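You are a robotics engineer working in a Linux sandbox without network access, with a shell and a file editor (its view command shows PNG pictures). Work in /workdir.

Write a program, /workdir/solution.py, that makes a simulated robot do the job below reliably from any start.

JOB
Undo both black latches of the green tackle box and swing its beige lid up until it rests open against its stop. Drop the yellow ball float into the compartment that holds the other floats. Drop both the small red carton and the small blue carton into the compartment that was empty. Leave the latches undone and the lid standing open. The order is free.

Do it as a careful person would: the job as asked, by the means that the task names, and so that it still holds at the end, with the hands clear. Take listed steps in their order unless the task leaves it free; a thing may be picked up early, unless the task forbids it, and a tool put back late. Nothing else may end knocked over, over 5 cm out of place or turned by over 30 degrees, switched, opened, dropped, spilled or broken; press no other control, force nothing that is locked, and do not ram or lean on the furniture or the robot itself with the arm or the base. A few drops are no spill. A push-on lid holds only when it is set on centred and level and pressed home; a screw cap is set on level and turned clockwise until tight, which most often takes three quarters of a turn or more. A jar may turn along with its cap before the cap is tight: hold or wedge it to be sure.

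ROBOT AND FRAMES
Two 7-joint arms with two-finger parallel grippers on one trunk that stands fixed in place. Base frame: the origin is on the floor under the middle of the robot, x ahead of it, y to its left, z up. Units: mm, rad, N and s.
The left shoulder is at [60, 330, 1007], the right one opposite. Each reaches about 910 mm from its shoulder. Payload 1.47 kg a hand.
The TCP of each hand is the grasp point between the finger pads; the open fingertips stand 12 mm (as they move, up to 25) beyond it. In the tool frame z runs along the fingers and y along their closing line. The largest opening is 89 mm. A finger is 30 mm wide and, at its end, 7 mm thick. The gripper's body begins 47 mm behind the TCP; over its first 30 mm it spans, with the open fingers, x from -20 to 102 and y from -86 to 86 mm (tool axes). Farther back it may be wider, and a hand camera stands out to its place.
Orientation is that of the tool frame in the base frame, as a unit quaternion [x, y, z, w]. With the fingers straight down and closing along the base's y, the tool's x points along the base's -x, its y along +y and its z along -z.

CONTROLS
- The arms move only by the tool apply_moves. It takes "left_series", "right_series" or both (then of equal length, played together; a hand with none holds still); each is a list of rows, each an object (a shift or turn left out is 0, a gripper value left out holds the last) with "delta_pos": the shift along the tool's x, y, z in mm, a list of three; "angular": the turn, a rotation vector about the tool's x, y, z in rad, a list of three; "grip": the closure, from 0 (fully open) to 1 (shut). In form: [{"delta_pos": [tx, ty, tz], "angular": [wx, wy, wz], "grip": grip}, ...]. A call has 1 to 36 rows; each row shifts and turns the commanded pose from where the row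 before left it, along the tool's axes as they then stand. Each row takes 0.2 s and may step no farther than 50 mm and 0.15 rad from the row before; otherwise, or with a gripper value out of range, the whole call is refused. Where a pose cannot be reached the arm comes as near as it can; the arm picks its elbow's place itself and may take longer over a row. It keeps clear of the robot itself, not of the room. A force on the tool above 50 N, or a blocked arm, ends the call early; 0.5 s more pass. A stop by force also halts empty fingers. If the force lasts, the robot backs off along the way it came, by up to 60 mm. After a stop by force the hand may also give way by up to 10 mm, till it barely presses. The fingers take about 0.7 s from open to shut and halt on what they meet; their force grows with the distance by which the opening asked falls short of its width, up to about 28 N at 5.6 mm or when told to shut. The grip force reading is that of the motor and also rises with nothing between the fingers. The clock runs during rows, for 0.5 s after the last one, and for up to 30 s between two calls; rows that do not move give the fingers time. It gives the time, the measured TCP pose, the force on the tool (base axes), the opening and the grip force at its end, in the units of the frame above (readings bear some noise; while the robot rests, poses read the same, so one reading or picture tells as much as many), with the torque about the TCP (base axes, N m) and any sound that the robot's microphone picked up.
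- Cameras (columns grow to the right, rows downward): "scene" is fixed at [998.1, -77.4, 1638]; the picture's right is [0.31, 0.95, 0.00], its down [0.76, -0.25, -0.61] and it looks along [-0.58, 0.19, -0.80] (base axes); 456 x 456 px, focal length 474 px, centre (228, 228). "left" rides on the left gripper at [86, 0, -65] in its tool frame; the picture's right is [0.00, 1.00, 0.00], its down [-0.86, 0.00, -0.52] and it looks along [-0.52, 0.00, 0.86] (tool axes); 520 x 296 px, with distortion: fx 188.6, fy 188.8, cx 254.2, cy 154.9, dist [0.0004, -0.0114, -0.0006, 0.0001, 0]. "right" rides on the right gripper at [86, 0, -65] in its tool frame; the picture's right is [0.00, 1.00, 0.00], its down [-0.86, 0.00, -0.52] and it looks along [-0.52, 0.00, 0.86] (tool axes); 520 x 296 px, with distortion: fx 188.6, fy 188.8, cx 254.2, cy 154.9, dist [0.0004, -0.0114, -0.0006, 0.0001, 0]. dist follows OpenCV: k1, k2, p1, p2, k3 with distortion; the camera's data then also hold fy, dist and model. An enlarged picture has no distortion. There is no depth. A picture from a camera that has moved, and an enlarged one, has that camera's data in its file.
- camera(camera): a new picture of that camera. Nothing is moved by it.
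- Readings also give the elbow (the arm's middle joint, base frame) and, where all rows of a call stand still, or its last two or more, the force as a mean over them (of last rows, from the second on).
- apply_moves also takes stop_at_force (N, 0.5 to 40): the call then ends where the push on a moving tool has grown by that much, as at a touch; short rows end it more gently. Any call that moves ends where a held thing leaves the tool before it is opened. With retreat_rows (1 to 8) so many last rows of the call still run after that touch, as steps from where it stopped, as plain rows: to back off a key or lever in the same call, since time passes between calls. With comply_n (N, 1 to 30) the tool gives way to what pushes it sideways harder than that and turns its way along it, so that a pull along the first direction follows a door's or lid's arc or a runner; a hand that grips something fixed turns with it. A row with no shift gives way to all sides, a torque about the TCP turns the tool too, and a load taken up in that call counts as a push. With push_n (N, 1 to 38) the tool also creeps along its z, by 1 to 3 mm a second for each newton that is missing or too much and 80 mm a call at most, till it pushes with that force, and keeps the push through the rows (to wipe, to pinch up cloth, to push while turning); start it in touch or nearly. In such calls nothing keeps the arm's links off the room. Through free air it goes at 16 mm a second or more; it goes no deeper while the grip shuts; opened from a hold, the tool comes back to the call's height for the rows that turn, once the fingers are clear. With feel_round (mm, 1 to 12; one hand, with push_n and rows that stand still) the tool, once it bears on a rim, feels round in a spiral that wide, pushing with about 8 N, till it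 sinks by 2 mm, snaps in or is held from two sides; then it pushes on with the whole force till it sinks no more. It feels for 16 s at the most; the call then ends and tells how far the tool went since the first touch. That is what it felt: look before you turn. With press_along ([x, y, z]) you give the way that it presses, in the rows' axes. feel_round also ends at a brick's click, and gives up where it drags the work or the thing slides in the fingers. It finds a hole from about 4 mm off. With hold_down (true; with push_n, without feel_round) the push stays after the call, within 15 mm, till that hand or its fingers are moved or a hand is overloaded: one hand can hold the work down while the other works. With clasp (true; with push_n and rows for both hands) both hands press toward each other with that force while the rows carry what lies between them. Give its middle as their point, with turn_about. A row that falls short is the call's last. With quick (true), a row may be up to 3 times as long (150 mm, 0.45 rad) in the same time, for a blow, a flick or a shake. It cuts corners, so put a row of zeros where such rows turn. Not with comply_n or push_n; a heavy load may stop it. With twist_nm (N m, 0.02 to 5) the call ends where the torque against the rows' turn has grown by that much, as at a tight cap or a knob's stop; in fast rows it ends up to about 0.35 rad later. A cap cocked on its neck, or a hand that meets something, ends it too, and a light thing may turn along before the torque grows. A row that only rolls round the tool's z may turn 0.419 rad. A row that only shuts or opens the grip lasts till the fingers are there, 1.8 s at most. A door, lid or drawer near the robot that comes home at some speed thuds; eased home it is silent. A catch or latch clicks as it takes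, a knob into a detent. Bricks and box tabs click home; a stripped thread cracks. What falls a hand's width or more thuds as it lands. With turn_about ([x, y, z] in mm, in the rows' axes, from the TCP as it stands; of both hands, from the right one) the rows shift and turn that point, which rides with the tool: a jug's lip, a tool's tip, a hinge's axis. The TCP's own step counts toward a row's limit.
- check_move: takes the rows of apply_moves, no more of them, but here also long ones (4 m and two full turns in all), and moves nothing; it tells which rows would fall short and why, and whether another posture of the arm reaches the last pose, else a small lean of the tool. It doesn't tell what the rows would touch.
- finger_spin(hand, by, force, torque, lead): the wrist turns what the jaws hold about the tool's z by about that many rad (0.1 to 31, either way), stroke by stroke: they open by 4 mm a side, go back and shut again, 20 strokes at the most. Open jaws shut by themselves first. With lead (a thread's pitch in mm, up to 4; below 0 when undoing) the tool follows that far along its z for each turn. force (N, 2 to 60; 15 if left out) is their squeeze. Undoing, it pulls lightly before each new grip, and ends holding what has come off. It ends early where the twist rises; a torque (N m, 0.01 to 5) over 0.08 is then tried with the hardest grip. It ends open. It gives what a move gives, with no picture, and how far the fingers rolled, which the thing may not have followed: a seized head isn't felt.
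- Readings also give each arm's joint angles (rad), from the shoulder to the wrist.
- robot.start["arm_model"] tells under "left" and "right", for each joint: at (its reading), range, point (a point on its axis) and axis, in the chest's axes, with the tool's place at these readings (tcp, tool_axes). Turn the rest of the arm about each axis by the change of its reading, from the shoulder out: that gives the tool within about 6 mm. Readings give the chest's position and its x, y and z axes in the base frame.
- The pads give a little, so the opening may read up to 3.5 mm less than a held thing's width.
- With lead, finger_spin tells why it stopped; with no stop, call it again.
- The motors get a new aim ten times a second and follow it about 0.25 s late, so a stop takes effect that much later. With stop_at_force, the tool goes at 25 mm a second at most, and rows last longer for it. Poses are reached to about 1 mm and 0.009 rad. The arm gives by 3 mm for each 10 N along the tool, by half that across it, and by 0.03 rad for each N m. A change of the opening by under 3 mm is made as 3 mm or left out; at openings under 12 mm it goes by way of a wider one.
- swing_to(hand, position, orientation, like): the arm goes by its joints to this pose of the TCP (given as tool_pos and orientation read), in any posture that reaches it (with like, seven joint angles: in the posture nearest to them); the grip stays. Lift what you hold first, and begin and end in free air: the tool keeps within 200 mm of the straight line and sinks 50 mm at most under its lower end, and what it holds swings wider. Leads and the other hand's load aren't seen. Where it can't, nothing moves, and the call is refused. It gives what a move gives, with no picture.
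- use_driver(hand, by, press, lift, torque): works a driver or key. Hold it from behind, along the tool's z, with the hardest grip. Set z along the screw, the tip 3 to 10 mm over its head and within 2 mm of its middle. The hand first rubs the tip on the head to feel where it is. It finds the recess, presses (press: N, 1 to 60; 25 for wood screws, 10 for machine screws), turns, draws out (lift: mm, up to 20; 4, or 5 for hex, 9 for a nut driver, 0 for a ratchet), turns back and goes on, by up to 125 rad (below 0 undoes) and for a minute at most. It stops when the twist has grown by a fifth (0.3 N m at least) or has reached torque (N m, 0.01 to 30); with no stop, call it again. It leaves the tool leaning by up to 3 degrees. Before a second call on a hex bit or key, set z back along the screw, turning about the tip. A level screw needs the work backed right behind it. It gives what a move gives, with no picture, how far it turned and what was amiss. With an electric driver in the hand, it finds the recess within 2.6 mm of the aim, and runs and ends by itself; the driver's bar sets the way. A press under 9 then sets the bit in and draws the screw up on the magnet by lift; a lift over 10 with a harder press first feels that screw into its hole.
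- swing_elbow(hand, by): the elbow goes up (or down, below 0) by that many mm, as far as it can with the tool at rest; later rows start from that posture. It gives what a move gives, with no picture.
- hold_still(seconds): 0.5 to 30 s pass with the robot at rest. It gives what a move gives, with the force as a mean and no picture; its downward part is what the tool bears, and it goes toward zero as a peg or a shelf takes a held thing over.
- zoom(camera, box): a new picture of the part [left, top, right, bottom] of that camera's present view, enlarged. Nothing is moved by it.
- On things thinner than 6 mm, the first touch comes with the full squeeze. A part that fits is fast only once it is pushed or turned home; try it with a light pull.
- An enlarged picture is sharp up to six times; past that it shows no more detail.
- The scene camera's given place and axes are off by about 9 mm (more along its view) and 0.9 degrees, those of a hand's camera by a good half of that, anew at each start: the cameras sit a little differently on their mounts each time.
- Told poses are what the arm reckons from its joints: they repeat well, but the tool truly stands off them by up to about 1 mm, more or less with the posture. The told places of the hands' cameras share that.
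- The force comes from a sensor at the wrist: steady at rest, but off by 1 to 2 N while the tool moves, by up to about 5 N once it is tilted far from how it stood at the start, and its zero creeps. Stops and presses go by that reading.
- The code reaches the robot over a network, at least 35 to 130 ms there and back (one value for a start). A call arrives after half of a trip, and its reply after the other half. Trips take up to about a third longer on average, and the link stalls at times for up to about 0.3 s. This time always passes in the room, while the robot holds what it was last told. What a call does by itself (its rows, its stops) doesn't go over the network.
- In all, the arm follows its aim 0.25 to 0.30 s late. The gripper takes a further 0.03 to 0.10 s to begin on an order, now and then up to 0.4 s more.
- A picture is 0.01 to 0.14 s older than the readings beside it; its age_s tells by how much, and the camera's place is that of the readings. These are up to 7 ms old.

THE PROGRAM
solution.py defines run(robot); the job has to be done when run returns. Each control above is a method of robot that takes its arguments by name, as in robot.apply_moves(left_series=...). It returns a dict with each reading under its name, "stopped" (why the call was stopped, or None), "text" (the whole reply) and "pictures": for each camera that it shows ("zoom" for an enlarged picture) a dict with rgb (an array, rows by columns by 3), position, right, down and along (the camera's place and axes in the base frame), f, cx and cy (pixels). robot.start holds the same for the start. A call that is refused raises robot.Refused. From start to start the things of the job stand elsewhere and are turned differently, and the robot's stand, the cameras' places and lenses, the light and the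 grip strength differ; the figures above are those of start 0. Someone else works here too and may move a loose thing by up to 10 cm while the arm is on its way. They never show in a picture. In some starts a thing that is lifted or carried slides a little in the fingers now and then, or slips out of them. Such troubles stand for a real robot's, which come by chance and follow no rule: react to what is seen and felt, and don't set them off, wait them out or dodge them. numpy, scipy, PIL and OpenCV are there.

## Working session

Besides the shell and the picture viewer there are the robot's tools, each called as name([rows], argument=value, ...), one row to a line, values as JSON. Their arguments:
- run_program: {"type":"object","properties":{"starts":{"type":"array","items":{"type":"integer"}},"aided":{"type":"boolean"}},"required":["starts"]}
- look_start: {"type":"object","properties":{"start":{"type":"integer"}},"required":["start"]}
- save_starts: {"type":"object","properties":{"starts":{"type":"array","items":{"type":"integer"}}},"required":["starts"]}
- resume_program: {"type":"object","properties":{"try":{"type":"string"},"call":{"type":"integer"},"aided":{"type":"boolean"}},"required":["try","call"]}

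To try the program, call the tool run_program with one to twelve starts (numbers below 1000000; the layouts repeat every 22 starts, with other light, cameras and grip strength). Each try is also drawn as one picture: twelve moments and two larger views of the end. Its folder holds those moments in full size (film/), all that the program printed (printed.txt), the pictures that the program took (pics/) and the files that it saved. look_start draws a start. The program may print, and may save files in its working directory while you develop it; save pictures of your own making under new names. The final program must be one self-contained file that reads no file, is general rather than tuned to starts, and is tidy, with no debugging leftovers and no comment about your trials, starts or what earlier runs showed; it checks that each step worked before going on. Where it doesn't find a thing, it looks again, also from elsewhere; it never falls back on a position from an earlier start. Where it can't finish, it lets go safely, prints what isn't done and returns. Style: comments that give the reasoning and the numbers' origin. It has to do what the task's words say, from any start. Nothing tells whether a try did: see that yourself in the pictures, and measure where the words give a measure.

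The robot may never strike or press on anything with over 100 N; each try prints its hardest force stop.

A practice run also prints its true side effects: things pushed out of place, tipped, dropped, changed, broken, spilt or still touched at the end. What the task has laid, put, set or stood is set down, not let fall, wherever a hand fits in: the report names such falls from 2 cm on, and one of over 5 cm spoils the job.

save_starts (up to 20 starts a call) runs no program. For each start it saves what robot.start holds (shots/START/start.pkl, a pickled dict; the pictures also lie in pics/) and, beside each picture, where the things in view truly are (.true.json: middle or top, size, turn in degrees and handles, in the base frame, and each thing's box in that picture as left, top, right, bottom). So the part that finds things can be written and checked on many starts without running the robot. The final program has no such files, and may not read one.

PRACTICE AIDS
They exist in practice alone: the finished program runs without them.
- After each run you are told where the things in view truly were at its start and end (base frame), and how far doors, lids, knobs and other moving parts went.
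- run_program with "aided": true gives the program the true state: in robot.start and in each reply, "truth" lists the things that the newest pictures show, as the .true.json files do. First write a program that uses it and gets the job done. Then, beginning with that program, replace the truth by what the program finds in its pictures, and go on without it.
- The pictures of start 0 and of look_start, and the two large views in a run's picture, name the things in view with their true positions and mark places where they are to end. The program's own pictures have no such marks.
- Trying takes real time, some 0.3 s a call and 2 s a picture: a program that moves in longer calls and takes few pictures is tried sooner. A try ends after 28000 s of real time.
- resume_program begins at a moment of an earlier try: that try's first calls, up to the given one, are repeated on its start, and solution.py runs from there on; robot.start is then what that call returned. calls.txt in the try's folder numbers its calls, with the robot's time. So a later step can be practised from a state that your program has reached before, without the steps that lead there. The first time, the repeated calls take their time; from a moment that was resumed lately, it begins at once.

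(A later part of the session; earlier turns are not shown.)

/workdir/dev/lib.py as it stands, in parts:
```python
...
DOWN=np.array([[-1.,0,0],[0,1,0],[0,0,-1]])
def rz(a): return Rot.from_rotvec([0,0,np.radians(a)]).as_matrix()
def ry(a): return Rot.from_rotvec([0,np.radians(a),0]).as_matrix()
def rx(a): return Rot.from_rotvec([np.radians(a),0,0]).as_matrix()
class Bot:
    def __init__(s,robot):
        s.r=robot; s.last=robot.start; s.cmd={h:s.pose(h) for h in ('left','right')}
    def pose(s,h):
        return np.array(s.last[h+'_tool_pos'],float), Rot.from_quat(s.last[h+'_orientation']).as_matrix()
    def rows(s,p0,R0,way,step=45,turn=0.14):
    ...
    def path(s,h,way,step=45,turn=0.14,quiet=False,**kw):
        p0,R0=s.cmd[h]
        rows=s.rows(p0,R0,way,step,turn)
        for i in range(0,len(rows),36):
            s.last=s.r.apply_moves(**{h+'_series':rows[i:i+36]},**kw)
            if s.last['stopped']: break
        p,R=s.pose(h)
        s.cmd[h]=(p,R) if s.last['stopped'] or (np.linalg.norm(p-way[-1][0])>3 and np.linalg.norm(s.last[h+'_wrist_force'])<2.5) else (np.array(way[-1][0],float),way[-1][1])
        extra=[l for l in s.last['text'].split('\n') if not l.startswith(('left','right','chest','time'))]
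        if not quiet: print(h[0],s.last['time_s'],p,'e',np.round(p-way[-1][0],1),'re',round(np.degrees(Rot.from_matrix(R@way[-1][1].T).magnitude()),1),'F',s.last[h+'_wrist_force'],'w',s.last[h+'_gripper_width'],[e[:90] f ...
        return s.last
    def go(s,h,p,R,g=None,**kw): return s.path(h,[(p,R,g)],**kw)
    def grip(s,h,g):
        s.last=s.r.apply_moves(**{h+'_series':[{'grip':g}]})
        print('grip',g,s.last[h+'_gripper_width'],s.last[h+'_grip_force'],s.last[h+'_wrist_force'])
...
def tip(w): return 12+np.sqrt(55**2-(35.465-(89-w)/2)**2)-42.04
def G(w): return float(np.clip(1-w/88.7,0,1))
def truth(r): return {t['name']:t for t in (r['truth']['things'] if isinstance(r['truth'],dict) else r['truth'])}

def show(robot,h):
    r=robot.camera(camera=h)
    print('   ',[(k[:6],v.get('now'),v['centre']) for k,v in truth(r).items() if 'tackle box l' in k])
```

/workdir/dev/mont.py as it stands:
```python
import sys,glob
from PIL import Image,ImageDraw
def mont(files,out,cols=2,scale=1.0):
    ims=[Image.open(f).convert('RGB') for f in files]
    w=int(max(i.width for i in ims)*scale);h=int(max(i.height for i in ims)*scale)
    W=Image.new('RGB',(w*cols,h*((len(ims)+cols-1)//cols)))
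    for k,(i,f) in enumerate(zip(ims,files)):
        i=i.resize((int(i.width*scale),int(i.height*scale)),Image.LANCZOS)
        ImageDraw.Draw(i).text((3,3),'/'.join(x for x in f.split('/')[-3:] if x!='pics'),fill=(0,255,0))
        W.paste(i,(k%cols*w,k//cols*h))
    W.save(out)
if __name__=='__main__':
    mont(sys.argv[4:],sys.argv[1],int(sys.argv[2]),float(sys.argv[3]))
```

run_program(starts=[1], aided=true)

```text
start 1: the program ran to its end; ended at 34 s after 34 calls; force stops 0; side effects: none; picture: runs/008_start1/film.png
truly, at the start (base frame, mm): left tackle box latch middle [561.0, 145.0, 823.0], turned to -0.0 degrees (shut 0.0, open 80.0); right tackle box latch middle [561.0, -45.0, 823.0], turned to -0.0 degrees (shut 0.0, open 80.0); tackle box lid middle [649.0, 50.0, 827.0], turned to -0.0 degrees (shut 0.0, open 104.0); fishing float middle [637.0, -254.0, 778.0], turned 63.0 degrees; carton of swivels middle [515.0, -472.0, 770.0], turned 158.0 degrees; carton of snaps middle [651.0, 314.0, 770.0], turned 162.0 degrees
truly, at the end (base frame, mm): left tackle box latch middle [560.0, 145.0, 823.0], turned to -0.0 degrees (shut 0.0, open 80.0); right tackle box latch middle [560.0, -45.0, 823.0], turned to -0.0 degrees (shut 0.0, open 80.0); tackle box lid middle [648.0, 50.0, 827.0], turned to -0.0 degrees (shut 0.0, open 104.0); fishing float middle [637.0, -254.0, 778.0], turned 63.0 degrees; carton of swivels middle [515.0, -472.0, 770.0], turned 158.0 degrees; carton of snaps middle [651.0, 314.0, 770.0], turned 162.0 degrees; tackle box middle [649.0, 50.0, 791.0], turned -90.0 degrees; rough flasher leaf middle [815.0, 134.0, 761.0], turned -70.0 degrees; smooth flasher leaf middle [825.0, 206.0, 761.0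], turned -98.0 degrees; steel dish middle [815.0, 0.0, 771.0], turned -87.0 degrees; pierced flasher leaf middle [816.0, 0.0, 765.0], turned -85.0 degrees; sanding block middle [825.0, 310.0, 776.0], turned -6.0 degrees; blank disc middle [955.0, 135.0, 761.0], turned -50.0 degrees; marker pen middle [816.0, -194.0, 779.0], turned -169.0 degrees; lens cloth middle [954.0, 286.0, 761.0], its own corners [[871.0, 365.0, 762.0], [875.0, 217.0, 761.0], [1027.0, 210.0, 761.0], [1023.0, 363.0, 761.0]], 100% lying open; spindle cover middle [965.0, -15.0, 788.0], turned -90.0 degrees
truly, parts that move: left tackle box latch turns from 0 (shut) to 80 (open) degrees: -0 at the start, -0 to -0 on the way, -0 at the end; right tackle box latch turns from 0 (shut) to 80 (open) degrees: -0 at the start, -0 to -0 on the way, -0 at the end; tackle box lid turns from 0 (shut) to 104 (open) degrees: -0 at the start, -0 to -0 on the way, -0 at the end
.8 None
22 [597.0, -45.1, 854.0] [0.8, -2.0, 24.7] [-0.24, 0.05, 0.05] 19.6 2.6 None 
    [('left t', -0.0, [561.0, 145.0, 823.0]), ('right ', -0.0, [561.0, -45.0, 823.0]), ('tackle', -0.0, [649.0, 50.0, 826.0])]
26 [596.1, -45.0, 853.0] [4.1, -1.7, 21.7] [-0.13, -0.13, 0.04] 25.2 4.0 None 
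    [('left t', 0.0, [561.0, 145.0, 823.0]), ('right ', 0.0, [561.0, -45.0, 823.0]), ('tackle', -0.0, [649.0, 50.0, 826.0])]
30 [588.5, -44.4, 848.1] [-2.1, -1.5, 15.7] [-0.06, 0.01, -0.01] 33.2 5.5 None 
    [('left t', -0.0, [561.0, 145.0, 823.0]), ('right ', -0.0, [561.0, -45.0, 823.0]), ('tackle', -0.0, [649.0, 50.0, 826.0])]
34 [588.0, -44.4, 842.7] [-0.3, -2.2, 19.6] [-0.05, 0.03, 0.0] 42.8 12.3 None 
    [('left t', -0.0, [561.0, 145.0, 823.0]), ('right ', 0.0, [561.0, -45.0, 823.0]), ('tackle', -0.0, [649.0, 50.0, 826.0])]
r 16.0 [583.2 -44.4 896.2] e [ -4.8   0.  -26.5] re 0.6 F [0.0, -0.1, -0.1] w 34.0 ['stopped in row 2 (right hand): the held thing left the tool; the commanded pose is now the']
    [('left t', -0.0, [561.0, 145.0, 823.0]), ('right ', 0.0, [561.0, -45.0, 823.0]), ('tackle', -0.0, [649.0, 50.0, 827.0])]
l 23.8 [592.6 145.2 856.7] e [-0.1  0.2  9.8] re 0.2 F [0.1, 0.3, 0.3] w 18.0 ['stopped in row 1 (left hand): the force on the tool changed by as much as was asked; the c']
[598.0, 145.0, 854.7] [-1.5, 2.0, 27.1] [0.18, 0.11, 0.07] 15.1 None
22 [596.8, 145.0, 853.7] [1.8, 2.1, 24.8] [0.16, -0.07, -0.09] 20.7 4.3 None 
    [('left t', -0.0, [561.0, 145.0, 823.0]), ('right ', -0.0, [561.0, -45.0, 823.0]), ('tackle', -0.0, [649.0, 50.0, 826.0])]
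26 [596.3, 145.0, 853.0] [5.9, 0.8, 21.1] [0.15, -0.22, -0.07] 25.2 4.7 None 
    [('left t', 0.0, [561.0, 145.0, 823.0]), ('right ', -0.0, [561.0, -45.0, 823.0]), ('tackle', -0.0, [649.0, 50.0, 826.0])]
30 [589.3, 144.8, 849.0] [-0.3, 1.4, 17.6] [-0.01, -0.05, 0.08] 30.4 2.7 None 
    [('left t', -0.0, [560.0, 145.0, 823.0]), ('right ', -0.0, [560.0, -45.0, 823.0]), ('tackle', -0.0, [648.0, 50.0, 826.0])]
34 [588.0, 144.6, 843.3] [-2.3, 2.5, 24.5] [0.15, 0.01, -0.02] 42.0 15.7 None 
    [('left t', -0.0, [560.0, 145.0, 823.0]), ('right ', 0.0, [560.0, -45.0, 823.0]), ('tackle', -0.0, [648.0, 50.0, 826.0])]
l 33.6 [584.3 144.  896.2] e [ -3.7  -0.6 -27.1] re 1.1 F [-0.4, 0.3, -0.2] w 32.8 ['stopped in row 2 (left hand): the held thing left the tool; the commanded pose is now the ']
    [('left t', -0.0, [560.0, 145.0, 823.0]), ('right ', -0.0, [560.0, -45.0, 823.0]), ('tackle', -0.0, [648.0, 50.0, 827.0])]
```

```bash
cd /workdir; d=$(ls -d runs/* | tail -1); head -8 $d/printed.txt | cut -c1-200; python3 dev/mont.py m.png 3 1.0 $d/pics/*zoom.png
```

```text
r 6.4 [593.  -45.1 856.2] e [ 0.3 -0.1  9.3] re 0.2 F [-0.4, 0.0, 1.0] w 18.0 ['stopped in row 1 (right hand): the force on the tool changed by as much as was asked; the ']
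[597.4, -45.1, 854.5] [-1.8, -2.7, 26.5] [-0.2, 0.2, 0.03] 14.8 None
22 [597.0, -45.1, 854.0] [0.8, -2.0, 24.7] [-0.24, 0.05, 0.05] 19.6 2.6 None 
    [('left t', -0.0, [561.0, 145.0, 823.0]), ('right ', -0.0, [561.0, -45.0, 823.0]), ('tackle', -0.0, [649.0, 50.0, 826.0])]
26 [596.1, -45.0, 853.0] [4.1, -1.7, 21.7] [-0.13, -0.13, 0.04] 25.2 4.0 None 
    [('left t', 0.0, [561.0, 145.0, 823.0]), ('right ', 0.0, [561.0, -45.0, 823.0]), ('tackle', -0.0, [649.0, 50.0, 826.0])]
30 [588.5, -44.4, 848.1] [-2.1, -1.5, 15.7] [-0.06, 0.01, -0.01] 33.2 5.5 None 
    [('left t', -0.0, [561.0, 145.0, 823.0]), ('right ', -0.0, [561.0, -45.0, 823.0]), ('tackle', -0.0, [649.0, 50.0, 826.0])]
```

View /workdir/m.png

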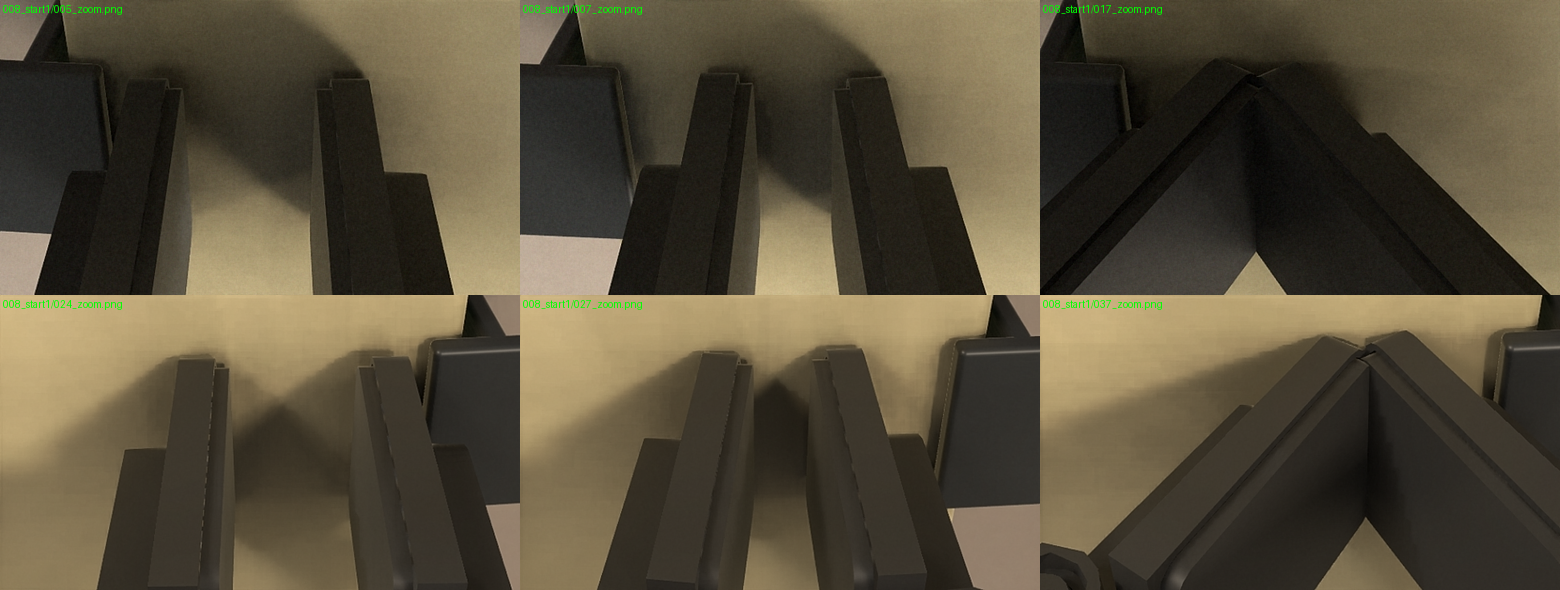

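```bash
cd /workdir; cat > dev/e1.py <<'E'
def latch(b,robot,X,Y,s):
    o,h=('left','right') if s>0 else ('right','left')
    yl=Y+s*95
    Rv=rz(s*90)@DOWN
    Rh=rx(-s*32)@Rv
    tp=np.array([X+60,yl,830.]); P=tp-25*Rh[:,2]+15*Rh[:,0]
    b.path(o,[([520,s*260,1020],Rv,1),(P+[0,0,70],Rh),(P+[0,0,8],Rh)])
    b.go(o,P-[0,0,8],Rh,stop_at_force=3)
    b.last=robot.apply_moves(**{o+'_series':[{}]*6},push_n=30,hold_down=True,press_along=(Rh.T@[0,0,-1]).tolist()); print(b.last[o+'_tool_pos'],b.last[o+'_wrist_force'],b.last['stopped'])
    R=ry(-15)@DOWN
    def C(x,z): return np.array([X+x,yl,z])-25*R[:,2]-15*R[:,0]
    b.path(h,[(C(-150,940),R,1),(C(-68,870),R),(C(-68,836),R)])
    b.go(h,C(-68,820),R,stop_at_force=2)
    dz=b.pose(h)[0][2]+0.5-C(-68,830)[2]
    print(dz, b.last['left_elbow'],b.last['right_elbow'])
    robot.camera(camera='scene')
    for x in (-76,-79,-82,-85,-88,-100):
        r=b.go(h,C(x,830+dz),R,quiet=True)
        print(x,r[h+'_tool_pos'],r[h+'_wrist_force'],r[o+'_wrist_force'],r['text'].split('\n')[-1][:60] if 'chest' not in r['text'].split('\n')[-1] else '')
    b.go(h,C(-118,830+dz),R)
    show(robot,h)
    b.go(h,C(-126,830+dz),R)
    b.go(h,C(-126,812+dz),R,stop_at_force=4)
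    show(robot,h)
    b.path(h,[(C(-126,900),R),([450,-s*250,1020],DOWN)],quiet=True)
    b.cmd[o]=b.pose(o)
    b.go(o,b.cmd[o][0]+[0,0,60],Rh)
    b.cmd[o]=b.pose(o)
    b.path(o,[([520,s*260,1020],Rv),([450,s*250,1020],DOWN)])
def run(robot):
    b=Bot(robot)
    T=truth(robot.start); X,Y,_=T['tackle box lid']['centre']; X+=1
    b.go('left',[450,250,1050],DOWN,quiet=True);b.go('right',[450,-250,1050],DOWN,quiet=True)
    latch(b,robot,X,Y,1)
    latch(b,robot,X,Y,-1)
    T=truth(robot.camera(camera='scene')); X,Y,_=T['tackle box lid']['centre']; X+=1
    print(T['tackle box lid'])
    h='left'; R=ry(-45)@DOWN
    piv=np.array([X+87,Y,822.])
    def Q(a,R): return piv+ry(a)@np.array([-181,0,5.])-tip(60)*R[:,2]
    b.path(h,[(Q(0,R)+[-40,0,60],R,G(78)),(Q(0,R)+[-20,0,20],R)])
    b.go(h,Q(0,R),R,stop_at_force=3)
    b.grip(h,G(56))
    robot.camera(camera=h)
    for a in (5,15,30,45,60,75,90,98,102,104,106):
        R=ry(-45+max(0,a-60)*0.3)@DOWN
        b.go(h,Q(a,R),R,step=10)
        if a in (30,60,90,102,106): show(robot,h)
    b.grip(h,0)
    b.go(h,Q(106,R)-60*R[:,2],R)
    b.go(h,[600,Y,1000],DOWN)
    show(robot,h)
    b.go(h,[680,Y,930],DOWN)
    r=robot.camera(camera=h)
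    for t in r['truth']['things'] if isinstance(r['truth'],dict) else r['truth']: print(t)
    robot.camera(camera='scene')
E
cat dev/lib.py dev/e1.py > solution.py
```

```text
(no output)
```

run_program(starts=[4], aided=true)

```text
start 4: the program ran to its end; ended at 84 s after 70 calls; force stops 0; side effects: tackle box was pushed out of place; picture: runs/009_start4/film.png
truly, at the start (base frame, mm): left tackle box latch middle [561.0, 195.0, 823.0], turned to -0.0 degrees (shut 0.0, open 80.0); right tackle box latch middle [561.0, 5.0, 823.0], turned to -0.0 degrees (shut 0.0, open 80.0); tackle box lid middle [649.0, 100.0, 827.0], turned to -0.0 degrees (shut 0.0, open 104.0); fishing float middle [548.0, -362.0, 778.0], turned -136.0 degrees; carton of swivels middle [579.0, -447.0, 770.0], turned 170.0 degrees; carton of snaps middle [609.0, 318.0, 770.0], turned -6.0 degrees
truly, at the end (base frame, mm): left tackle box latch middle [545.0, 118.0, 823.0], turned to -0.0 degrees (shut 0.0, open 80.0); right tackle box latch middle [570.0, -70.0, 823.0], turned to -0.0 degrees (shut 0.0, open 80.0); tackle box lid middle [644.0, 35.0, 827.0], turned to -0.0 degrees (shut 0.0, open 104.0); fishing float middle [548.0, -362.0, 778.0], turned -136.0 degrees; carton of swivels middle [579.0, -447.0, 770.0], turned 170.0 degrees; carton of snaps middle [609.0, 318.0, 770.0], turned -6.0 degrees; tackle box middle [645.0, 35.0, 791.0], turned -83.0 degrees; steel dish middle [815.0, 50.0, 771.0], turned -87.0 degrees; pierced flasher leaf middle [816.0, 50.0, 765.0], turned -85.0 degrees; rough flasher leaf middle [815.0, 184.0, 761.0], turned -70.0 degrees; smooth flasher leaf middle [825.0, 256.0, 761.0], turned -98.0 degrees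; marker pen middle [817.0, -144.0, 779.0], turned -169.0 degrees; spindle cover middle [965.0, 35.0, 788.0], turned -90.0 degrees; spare disc middle [965.0, 35.0, 771.0], turned -16.0 degrees; spare disc middle [965.0, 35.0, 770.0], turned -53.0 degrees; spare disc middle [965.0, 35.0, 769.0], turned -90.0 degrees
truly, parts that move: left tackle box latch turns from 0 (shut) to 80 (open) degrees: -0 at the start, -0 to -0 on the way, -0 at the end; right tackle box latch turns from 0 (shut) to 80 (open) degrees: -0 at the start, -0 to -0 on the way, -0 at the end; tackle box lid turns from 0 (shut) to 104 (open) degrees: -0 at the start, -0 to -0 on the way, -0 at the end
'left tackle box latch', 'centre': [545.0, 118.0, 823.0], 'handles': [[539.0, 117.0, 833.0]], 'moves': 'turns', 'axis': [0.13, -0.99, 0.0], 'pivot': [545.0, 118.0, 803.0], 'now': -0.0, 'shut_open': [0.0, 80.0]}
{'name': 'right tackle box latch', 'centre': [570.0, -70.0, 823.0], 'handles': [[563.0, -71.0, 833.0]], 'moves': 'turns', 'axis': [0.13, -0.99, 0.0], 'pivot': [569.0, -70.0, 803.0], 'now': -0.0, 'shut_open': [0.0, 80.0]}
{'name': 'tackle box lid', 'centre': [644.0, 35.0, 827.0], 'handles': [[550.0, 23.0, 827.0]], 'moves': 'turns', 'axis': [-0.13, 0.99, 0.0], 'pivot': [732.0, 46.0, 822.0], 'now': -0.0, 'shut_open': [0.0, 104.0]}
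{'name': 'fishing float', 'centre': [548.0, -362.0, 778.0], 'size': [32.0, 30.0, 37.0], 'yaw': -136.0, 'tilt': 0, 'foot_top_z': [760.0, 797.0]}
{'name': 'carton of swivels', 'centre': [579.0, -447.0, 770.0], 'size': [52.0, 36.0, 20.0], 'yaw': 170.0, 'tilt': 0, 'foot_top_z': [760.0, 780.0]}
{'name': 'carton of snaps', 'centre': [609.0, 318.0, 770.0], 'size': [52.0, 36.0, 20.0], 'yaw': -6.0, 'tilt': 0, 'foot_top_z': [760.0, 780.0]}
{'name': 'tackle box', 'centre': [645.0, 35.0, 791.0], 'size': [310.0, 170.0, 62.0], 'yaw': -83.0, 'tilt': 0, 'foot_top_z': [760.0, 822.0]}
{'name': 'steel dish', 'centre': [815.0, 50.0, 771.0], 'size': [150.0, 105.0, 22.0], 'yaw': -87.0, 'tilt': 0, 'foot_top_z': [760.0, 782.0]}
{'name': 'pierced flasher leaf', 'centre': [816.0, 50.0, 765.0], 'size': [78.0, 30.0, 1.0], 'yaw': -85.0, 'tilt': 0, 'foot_top_z': [764.0, 765.0]}
{'name': 'rough flasher leaf', 'centre': [815.0, 184.0, 761.0], 'size': [31.0, 77.0, 1.0], 'yaw': -70.0, 'tilt': 0, 'foot_top_z': [760.0, 761.0]}
{'name': 'smooth flasher leaf', 'centre': [825.0, 256.0, 761.0], 'size': [31.0, 78.0, 1.0], 'yaw': -98.0, 'tilt': 0, 'foot_top_z': [760.0, 761.0]}
{'name': 'marker pen', 'centre': [817.0, -144.0, 779.0], 'size': [13.0, 12.0, 121.0], 'yaw': -169.0, 'tilt': 89, 'foot_top_z': [770.0, 789.0]}
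{'name': 'spindle cover', 'centre': [965.0, 35.0, 788.0], 'size': [135.0, 135.0, 47.0], 'yaw': -90.0, 'tilt': 0, 'foot_top_z': [764.0, 811.0]}
{'name': 'spare disc', 'centre': [965.0, 35.0, 771.0], 'size': [120.0, 120.0, 1.0], 'yaw': -16.0, 'tilt': 0, 'foot_top_z': [770.0, 772.0]}
{'name': 'spare disc', 'centre': [965.0, 35.0, 770.0], 'size': [120.0, 120.0, 1.0], 'yaw': -53.0, 'tilt': 0, 'foot_top_z': [769.0, 770.0]}
{'name': 'spare disc', 'centre': [965.0, 35.0, 769.0], 'size': [120.0, 120.0, 1.0], 'yaw': -90.0, 'tilt': 0, 'foot_top_z': [768.0, 769.0]}
```

```bash
cd /workdir; d=$(ls -d runs/* | tail -1); cat $d/printed.txt | cut -c1-170 | head -68; python3 dev/mont.py m.png 3 1.2 $(ls $d/pics/0*.png | grep -v /000_)
```

```text
l 7.5 [710.2 195.6 866.9] e [ 0.2  0.1 -0.2] re 0.3 F [0.1, -0.3, 0.0] w 0.0 []
l 8.8 [710.1 195.8 858.9] e [0.1 0.3 7.8] re 0.3 F [0.0, -0.1, 0.3] w 0.0 ['stopped in row 1 (left hand): the force on the tool changed by as much as was asked; the c']
[712.4, 195.9, 858.5] [-11.0, 0.9, 30.3] None
r 13.4 [504.4 167.9 973.3] e [-85.6 -27.1 109.3] re 0.9 F [0.2, 0.3, 0.3] w 0.0 []
r 21.1 [580.2 192.  862.6] e [-9.8 -3.  14.6] re 0.5 F [0.3, -0.1, 1.7] w 0.0 ['stopped in row 4 (right hand): the force on the tool changed by as much as was asked; the 
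5.069568666235568 [302.3, 269.9, 1168.9] [280.0, -160.0, 1113.0]
-76 [582.7, 195.2, 862.5] [-0.3, -0.1, 0.8] [-7.0, 0.6, 29.0] 
-79 [579.9, 194.9, 862.5] [0.8, -0.1, 1.0] [-6.6, 0.6, 28.6] 
-82 [576.7, 195.1, 862.9] [0.9, 0.2, 1.6] [-6.7, 0.4, 28.6] 
-85 [574.4, 194.6, 862.7] [1.1, -0.2, 1.3] [-6.2, 0.6, 28.3] 
-88 [571.0, 195.0, 862.5] [1.1, -0.3, 1.8] [-6.1, 0.5, 28.4] 
-100 [570.8, 195.0, 862.5] [1.0, -0.3, 1.6] [-6.1, 0.6, 28.7] 
r 28.7 [570.9 195.1 862.5] e [30.9  0.1 -0.6] re 0.5 F [0.9, -0.4, 1.6] w 0.0 []
    [('left t', 0.0, [566.0, 196.0, 823.0]), ('right ', -0.0, [563.0, 6.0, 823.0]), ('tackle', -0.0, [652.0, 100.0, 826.0])]
r 29.5 [570.9 195.1 862.5] e [38.9  0.1 -0.6] re 0.5 F [0.8, -0.2, 1.4] w 0.0 []
r 30.6 [564.7 195.6 862.8] e [32.7  0.6 17.7] re 0.3 F [-0.9, 0.9, 2.1] w 0.0 ['stopped in row 1 (right hand): the force on the tool changed by as much as was asked; the 
    [('left t', -0.0, [566.0, 196.0, 823.0]), ('right ', -0.0, [563.0, 6.0, 823.0]), ('tackle', -0.0, [652.0, 100.0, 826.0])]
l 32.5 [710.9 195.4 893.9] e [ -3.4  -0.1 -24.6] re 1.3 F [0.4, -0.4, -0.6] w 0.0 []
l 34.0 [593.6 235.8 972.5] e [143.6 -14.2 -47.5] re 91.0 F [0.5, -0.1, -0.1] w 0.0 []
r 34.8 [566.3 195.3 862.6] e [-143.7  190.8   -4.5] re 99.4 F [-1.2, 0.8, 4.0] w 0.0 []
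r 35.6 [566.3 195.3 862.6] e [-143.7  190.8   11.5] re 99.4 F [-1.1, 0.8, 4.1] w 0.0 []
[567.4, 195.1, 862.5] [-2.7, -0.5, 5.7] None
l 37.7 [594.7 236.1 972.4] e [  4.7 231.1 108.4] re 93.5 F [3.1, 0.7, -1.4] w 0.0 ['stops so far: 1', 'stopped in row 2 (left hand): the arm was blocked (hand on the othe
l 38.3 [595.2 236.5 972.4] e [  5.2 231.5 124.4] re 93.5 F [3.0, 0.1, -1.3] w 0.0 ['stops so far: 2', 'stopped in row 1 (left hand): the arm was blocked (hand on the othe
114.86956866623552 [176.1, 272.1, 1275.0] [253.0, -143.9, 1136.0]
-76 [596.1, 237.0, 972.5] [4.3, 0.4, -1.5] [-8.8, -2.3, 13.4] stopped in row 1 (left hand): the arm was blocked (hand on t
-79 [596.8, 237.4, 972.5] [4.5, 0.4, -1.4] [-9.2, -2.9, 14.2] stopped in row 1 (left hand): the arm was blocked (hand on t
-82 [597.2, 237.8, 972.3] [4.6, 0.1, -1.1] [-8.2, -0.8, 14.5] stopped in row 1 (right hand): the arm was blocked (hand on 
-85 [597.5, 238.1, 972.2] [4.3, 0.2, -1.4] [-10.0, -2.4, 16.5] stopped in row 1 (left hand): the arm was blocked (hand on t
-88 [597.7, 238.6, 972.1] [4.9, 0.6, -1.5] [-9.1, -2.1, 16.0] stops so far: 6
-100 [597.7, 238.6, 972.1] [5.0, 0.4, -1.6] [-9.0, -2.0, 15.9] stops so far: 6
l 43.1 [597.7 238.6 972.1] e [ 57.7 233.6  -0.8] re 94.2 F [5.1, 0.6, -1.8] w 0.0 ['stops so far: 6']
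    [('left t', -0.0, [576.0, 201.0, 823.0]), ('right ', -0.0, [568.0, 11.0, 823.0]), ('tackle', -0.0, [659.0, 103.0, 826.0])]
l 44.0 [597.7 238.6 972.1] e [ 65.7 233.6  -0.8] re 94.2 F [5.1, 0.6, -1.5] w 0.0 ['stops so far: 6']
l 44.9 [597.7 238.6 972.1] e [ 65.7 233.6  17.2] re 94.2 F [5.1, 0.6, -1.6] w 0.0 ['stops so far: 6']
    [('left t', -0.0, [576.0, 201.0, 823.0]), ('right ', -0.0, [568.0, 11.0, 823.0]), ('tackle', -0.0, [660.0, 103.0, 826.0])]
r 46.5 [577.8 200.3 862.7] e [  0.   0. -60.] re 99.9 F [-8.7, -1.7, 15.7] w 0.0 ['stops so far: 6']
r 51.9 [ 452.3 -251.2 1016.4] e [ 2.3 -1.2 -3.6] re 1.9 F [0.0, 0.2, 0.1] w 0.0 ['stops so far: 6']
{'name': 'tackle box lid', 'centre': [661.0, 73.0, 827.0], 'handles': [[566.0, 71.0, 827.0]], 'moves': 'turns', 'axis': [-0.02, 1.0, 0.0], 'pivot': [749.0, 75.0, 822.0], 
l 53.9 [752.9 273.5 853.6] e [219.6 200.5  -8.1] re 92.0 F [0.3, -0.1, 0.2] w 78.8 ['stops so far: 6']
l 58.2 [695.  214.6 850. ] e [141.7 141.6   8.3] re 65.1 F [0.5, 0.0, 0.1] w 78.8 ['stops so far: 6', 'stopped in row 4 (left hand): the force on the tool changed by as m
grip 0.3686583990980834 56.0 0.1 [-1.0, 0.0, 1.5]
l 64.5 [555.6  74.6 862. ] e [1.2 1.6 4.5] re 0.7 F [0.0, -0.5, -0.4] w 56.0 ['stops so far: 6']
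l 65.7 [561.6  73.8 888.8] e [0.9 0.8 0.4] re 0.6 F [0.2, 0.0, -0.4] w 56.0 ['stops so far: 6']
l 67.3 [580.3  73.7 931.2] e [ 0.3  0.7 -0.3] re 0.5 F [0.2, -0.1, -0.2] w 56.0 ['stops so far: 6']
    [('left t', -0.0, [545.0, 118.0, 823.0]), ('right ', -0.0, [570.0, -70.0, 823.0]), ('tackle', -0.0, [644.0, 35.0, 827.0])]
l 68.9 [609.5  72.9 969.2] e [-0.3 -0.1  1. ] re 0.6 F [0.4, -0.4, -0.1] w 56.0 ['stops so far: 6']
l 70.5 [647.5  72.3 996.2] e [-0.6 -0.7  0.2] re 0.5 F [0.4, -0.3, -0.2] w 56.0 ['stops so far: 6']
    [('left t', -0.0, [545.0, 118.0, 823.0]), ('right ', -0.0, [570.0, -70.0, 823.0]), ('tackle', -0.0, [644.0, 35.0, 827.0])]
l 72.2 [ 693.7   72.7 1013.8] e [ 0.2 -0.3 -0.1] re 0.5 F [0.6, -0.3, -0.1] w 56.0 ['stops so far: 6']
l 73.9 [ 742.    72.6 1020.1] e [ 0.2 -0.4  0.3] re 0.3 F [0.3, -0.4, -0.2] w 56.0 ['stops so far: 6']
    [('left t', -0.0, [545.0, 118.0, 823.0]), ('right ', -0.0, [570.0, -70.0, 823.0]), ('tackle', -0.0, [644.0, 35.0, 827.0])]
l 75.2 [ 767.9   72.4 1018.5] e [ 0.3 -0.6  0.6] re 0.2 F [0.1, -0.1, -0.3] w 56.0 ['stops so far: 6']
l 76.3 [ 780.1   73.2 1015.6] e [-0.3  0.2  0. ] re 0.3 F [0.2, -0.1, -0.1] w 56.0 ['stops so far: 6']
    [('left t', -0.0, [545.0, 118.0, 823.0]), ('right ', -0.0, [570.0, -70.0, 823.0]), ('tackle', -0.0, [644.0, 35.0, 827.0])]
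l 77.2 [ 786.2   73.3 1014.1] e [-0.5  0.3  0. ] re 0.4 F [0.2, -0.4, -0.1] w 56.0 ['stops so far: 6']
l 77.9 [ 792.5   72.3 1013.2] e [-0.4 -0.7  0.8] re 0.4 F [0.3, -0.3, 0.2] w 56.0 ['stops so far: 6']
    [('left t', -0.0, [545.0, 118.0, 823.0]), ('right ', -0.0, [570.0, -70.0, 823.0]), ('tackle', -0.0, [644.0, 35.0, 827.0])]
grip 0 88.8 0.1 [0.5, -0.2, 0.0]
l 80.3 [ 761.    72.3 1063.8] e [-0.8 -0.7  0.1] re 0.3 F [-0.1, -0.2, -0.1] w 88.8 ['stops so far: 6']
l 81.8 [600.   72.7 999.8] e [ 0.  -0.3 -0.2] re 0.5 F [0.3, -0.1, -0.3] w 88.8 ['stops so far: 6']
    [('left t', -0.0, [545.0, 118.0, 823.0]), ('right ', -0.0, [570.0, -70.0, 823.0]), ('tackle', -0.0, [644.0, 35.0, 827.0])]
l 83.9 [680.5  73.2 932. ] e [0.5 0.2 2. ] re 0.3 F [0.4, -0.2, -0.2] w 88.8 ['stops so far: 6']
{'name': 'left tackle box latch', 'centre': [545.0, 118.0, 823.0], 'handles': [[539.0, 117.0, 833.0]], 'moves': 'turns', 'axis': [0.13, -0.99, 0.0], 'pivot': [545.0, 118.
{'name': 'right tackle box latch', 'centre': [570.0, -70.0, 823.0], 'handles': [[563.0, -71.0, 833.0]], 'moves': 'turns', 'axis': [0.13, -0.99, 0.0], 'pivot': [569.0, -70
{'name': 'tackle box lid', 'centre': [644.0, 35.0, 827.0], 'handles': [[550.0, 23.0, 827.0]], 'moves': 'turns', 'axis': [-0.13, 0.99, 0.0], 'pivot': [732.0, 46.0, 822.0],
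{'name': 'fishing float', 'centre': [548.0, -362.0, 778.0], 'size': [32.0, 30.0, 37.0], 'yaw': -136.0, 'tilt': 0, 'foot_top_z': [760.0, 797.0]}
{'name': 'carton of swivels', 'centre': [579.0, -447.0, 770.0], 'size': [52.0, 36.0, 20.0], 'yaw': 170.0, 'tilt': 0, 'foot_top_z': [760.0, 780.0]}
```

View /workdir/m.png

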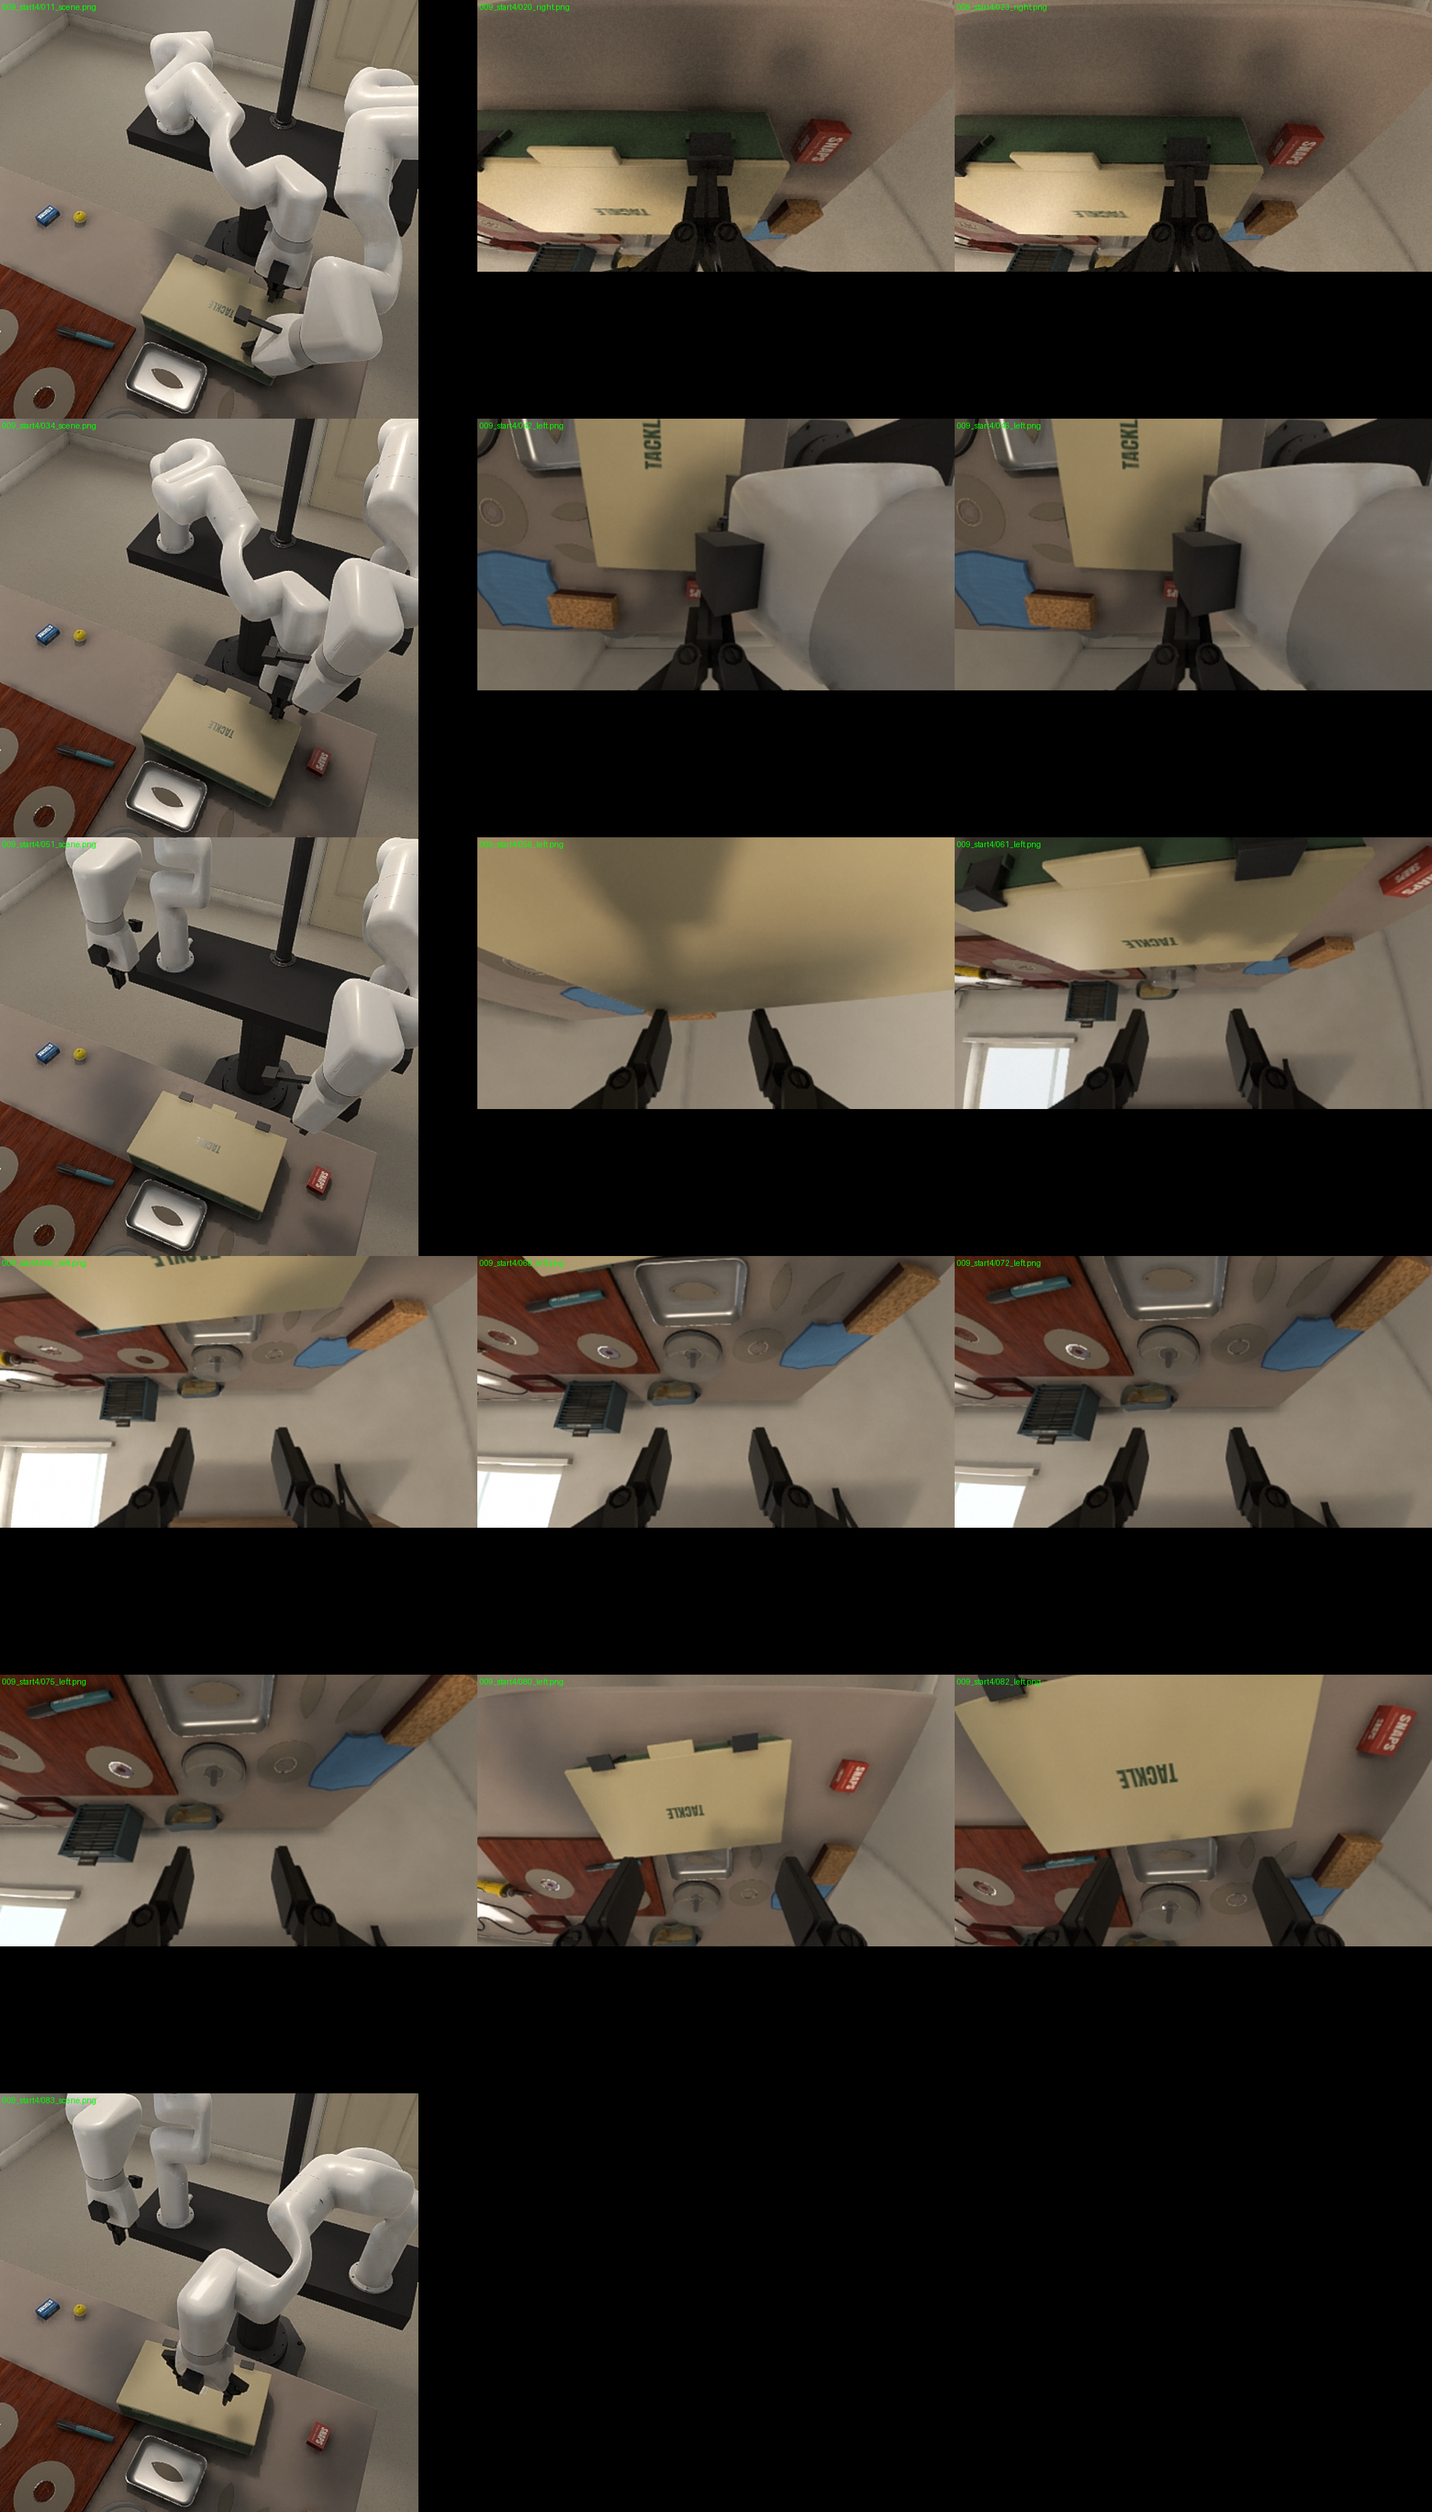

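```bash
cd /workdir; python3 - <<'E'
s=open('dev/lib.py').read()
s=s.replace("        for i in range(0,len(rows),36):\n","        for i in range(0,len(rows),36):\n            c=s.r.check_move(**{h+'_series':rows[i:i+36]})\n            if not s.seen or 'short' in c['text']: print('CHECK',c); s.seen=1\n")
s=s.replace("s.cmd={h:","s.seen=0; s.cmd={h:")
s=s.replace("        return s.last\n    def go","        if not s.last['stopped'] and np.linalg.norm(p-way[-1][0])>30: raise RuntimeError('short '+s.last['text'])\n        return s.last\n    def go")
s=s.replace("    r=robot.camera(camera=h)\n    print('   '","    r=robot.camera(camera=h)\n    print('   '")
open('dev/lib.py','w').write(s)
s=open('dev/e1.py').read()
s=s.replace("o,h=('left','right') if s>0 else ('right','left')","h,o=('left','right') if s>0 else ('right','left')")
a=s.index("    Rv=rz");b=s.index("    b.go(o,P-[0,0,8]")
s=s[:a]+'''    Rv=rz(-s*80)@DOWN
    Rh=rz(-s*20)@rx(s*40)@rz(-s*180)@DOWN
    tp=np.array([X+30,yl-s*40,830.]); P=tp-25*Rh[:,2]+[0,0,5]
    b.path(o,[([500,-s*150,1020],Rv,1),(P+[0,-s*80,110],rx(s*20)@rz(-s*160)@DOWN),(P+[0,0,50],Rh),(P+[0,0,8],Rh)])
'''+s[b:]
s=s.replace("C(-68,870),R),(C(-68,836),R)","C(-60,870),R),(C(-60,836),R)").replace("C(-68,820)","C(-60,820)").replace("(-76,-79,-82,-85,-88,-100)","(-72,-76,-79,-82,-85,-88,-100)")
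s=s.replace("([450,-s*250,1020],DOWN)],quiet=True)\n    b.cmd[o]","([450,s*250,1020],DOWN)],quiet=True)\n    b.cmd[o]")
s=s.replace("b.path(o,[([520,s*260,1020],Rv),([450,s*250,1020],DOWN)])","b.path(o,[(P+[0,-s*80,110],rx(s*20)@rz(-s*160)@DOWN),([500,-s*150,1020],Rv),([450,-s*250,1020],DOWN)])")
s=s.replace("for t in r['truth']['things'] if isinstance(r['truth'],dict) else r['truth']: print(t)","pickle.dump(r['truth'],open('truth.pkl','wb'))")
s=s.replace("    print(T['tackle box lid'])\n","")
open('dev/e1.py','w').write(s)
E
cat dev/lib.py dev/e1.py > solution.py
```

```text
(no output)
```

run_program(starts=[4], aided=true)

```text
start 4: the program crashed; ended at 29 s after 40 calls; force stops 0; side effects: none; picture: runs/010_start4/film.png
truly, at the start (base frame, mm): left tackle box latch middle [561.0, 195.0, 823.0], turned to -0.0 degrees (shut 0.0, open 80.0); right tackle box latch middle [561.0, 5.0, 823.0], turned to -0.0 degrees (shut 0.0, open 80.0); tackle box lid middle [649.0, 100.0, 827.0], turned to -0.0 degrees (shut 0.0, open 104.0); fishing float middle [548.0, -362.0, 778.0], turned -136.0 degrees; carton of swivels middle [579.0, -447.0, 770.0], turned 170.0 degrees; carton of snaps middle [609.0, 318.0, 770.0], turned -6.0 degrees
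truly, at the end (base frame, mm): left tackle box latch middle [548.0, 197.0, 814.0], turned to 57.1 degrees (shut 0.0, open 80.0); right tackle box latch middle [564.0, 7.0, 823.0], turned to -0.0 degrees (shut 0.0, open 80.0); tackle box lid middle [652.0, 102.0, 827.0], turned to -0.0 degrees (shut 0.0, open 104.0); fishing float middle [548.0, -362.0, 778.0], turned -136.0 degrees; carton of swivels middle [579.0, -447.0, 770.0], turned 170.0 degrees; tackle box flasher compartment top [653.0, -1.0, 764.0], turned -90.0 degrees; carton of snaps middle [609.0, 318.0, 770.0], turned -6.0 degrees; tackle box middle [653.0, 102.0, 791.0], turned -90.0 degrees; rough flasher leaf middle [815.0, 184.0, 761.0], turned -70.0 degrees; steel dish middle [815.0, 50.0, 771.0], turned -87.0 degrees; pierced flasher leaf middle [816.0, 50.0, 765.0], turned -85.0 degrees; smooth flasher leaf middle [825.0, 256.0, 761.0], turned -98.0 degrees; sanding block middle [825.0, 360.0, 776.0], turned -6.0 degrees; spindle cover middle [965.0, 35.0, 788.0], turned -90.0 degrees; marker pen middle [816.0, -144.0, 779.0], turned -169.0 degrees; spare disc middle [965.0, 35.0, 771.0], turned -16.0 degrees
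truly, parts that move: left tackle box latch turns from 0 (shut) to 80 (open) degrees: -0 at the start, -0 to 57.1 on the way, 57.1 at the end; right tackle box latch turns from 0 (shut) to 80 (open) degrees: -0 at the start, -0 to -0 on the way, -0 at the end; tackle box lid turns from 0 (shut) to 104 (open) degrees: -0 at the start, -0 to -0 on the way, -0 at the end
.4, 28.8] 
-88 [571.0, 195.0, 857.8] [0.3, -0.2, -0.1] [-6.5, -4.2, 28.7] 
-100 [558.4, 195.0, 858.5] [0.1, -0.2, 0.0] [-6.4, -3.9, 28.7] 
l 24.5 [540.2 194.5 857.9] e [ 0.2 -0.5 -0.2] re 0.4 F [-0.1, 0.1, 0.1] w 0.0 []
    [('left t', 52.7, [548.0, 197.0, 815.0]), ('right ', -0.0, [564.0, 7.0, 823.0]), ('tackle', -0.0, [652.0, 102.0, 826.0])]
l 25.4 [532.4 194.3 858.6] e [ 0.4 -0.7  0.5] re 0.4 F [0.0, -0.2, 0.1] w 0.0 []
l 26.7 [532.5 194.9 851.6] e [ 0.5 -0.1 11.5] re 0.4 F [0.0, 0.0, 0.0] w 0.0 ['stopped in row 1 (left hand): the force on the tool changed by as much as was asked; the c']
    [('left t', 57.1, [548.0, 197.0, 814.0]), ('right ', -0.0, [564.0, 7.0, 823.0]), ('tackle', -0.0, [652.0, 102.0, 826.0])]
r 29.4 [675.4 140.8 881.5] e [ -3.1  -2.1 -30.4] re 1.9 F [-0.2, 0.4, -0.4] w 0.0 []
Traceback (most recent call last):
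  File "solution.py", line 92, in run
    latch(b,robot,X,Y,1)
    ~~~~~^^^^^^^^^^^^^^^
  File "solution.py", line 85, in latch
    b.go(o,b.cmd[o][0]+[0,0,60],Rh)
    ~~~~^^^^^^^^^^^^^^^^^^^^^^^^^^^
  File "solution.py", line 39, in go
    def go(s,h,p,R,g=None,**kw): return s.path(h,[(p,R,g)],**kw)
                                        ~~~~~~^^^^^^^^^^^^^^^^^^
  File "solution.py", line 37, in path
    if not s.last['stopped'] and np.linalg.norm(p-way[-1][0])>30: raise RuntimeError('short '+s.last['text'])
                                                                  ^^^^^^^^^^^^^^^^^^^^^^^^^^^^^^^^^^^^^^^^^^^
RuntimeError: short time_s: 29.4
left_tool_pos: [450.9, 249.6, 1019.9]
left_orientation: [0.0, 1.0, 0.001, -0.001]
left_wrist_force: [0.3, 0.0, 0.1]
left_moment: [-0.03, 0.05, 0.01]
left_gripper_width: 0.0
left_grip_force: 22.7
left_joint angles: [0.932, -0.337, -0.637, 2.155, -0.208, 1.269, -2.756]
left_elbow: [51.1, 394.1, 1298.1]
right_tool_pos: [675.4, 140.8, 881.5]
right_orientation: [0.93, -0.168, 0.052, -0.324]
right_wrist_force: [-0.2, 0.4, -0.4]
right_moment: [0.01, -0.02, 0.02]
right_gripper_width: 0.0
right_grip_force: 23.3
right_joint angles: [0.846, 0.902, -0.431, 1.21, 1.105, 0.766, 0.297]
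right_elbow: [249.2, -150.0, 1151.0]
right joints allow a turn about the tool's z of: [2.793, -3.491]
chest position: [0.0, 0.1, 1006.9]
chest axes: [[1.0, 0.0, 0.0], [0.0, 1.0, 0.0], [0.0, 0.0, 1.0]]
```

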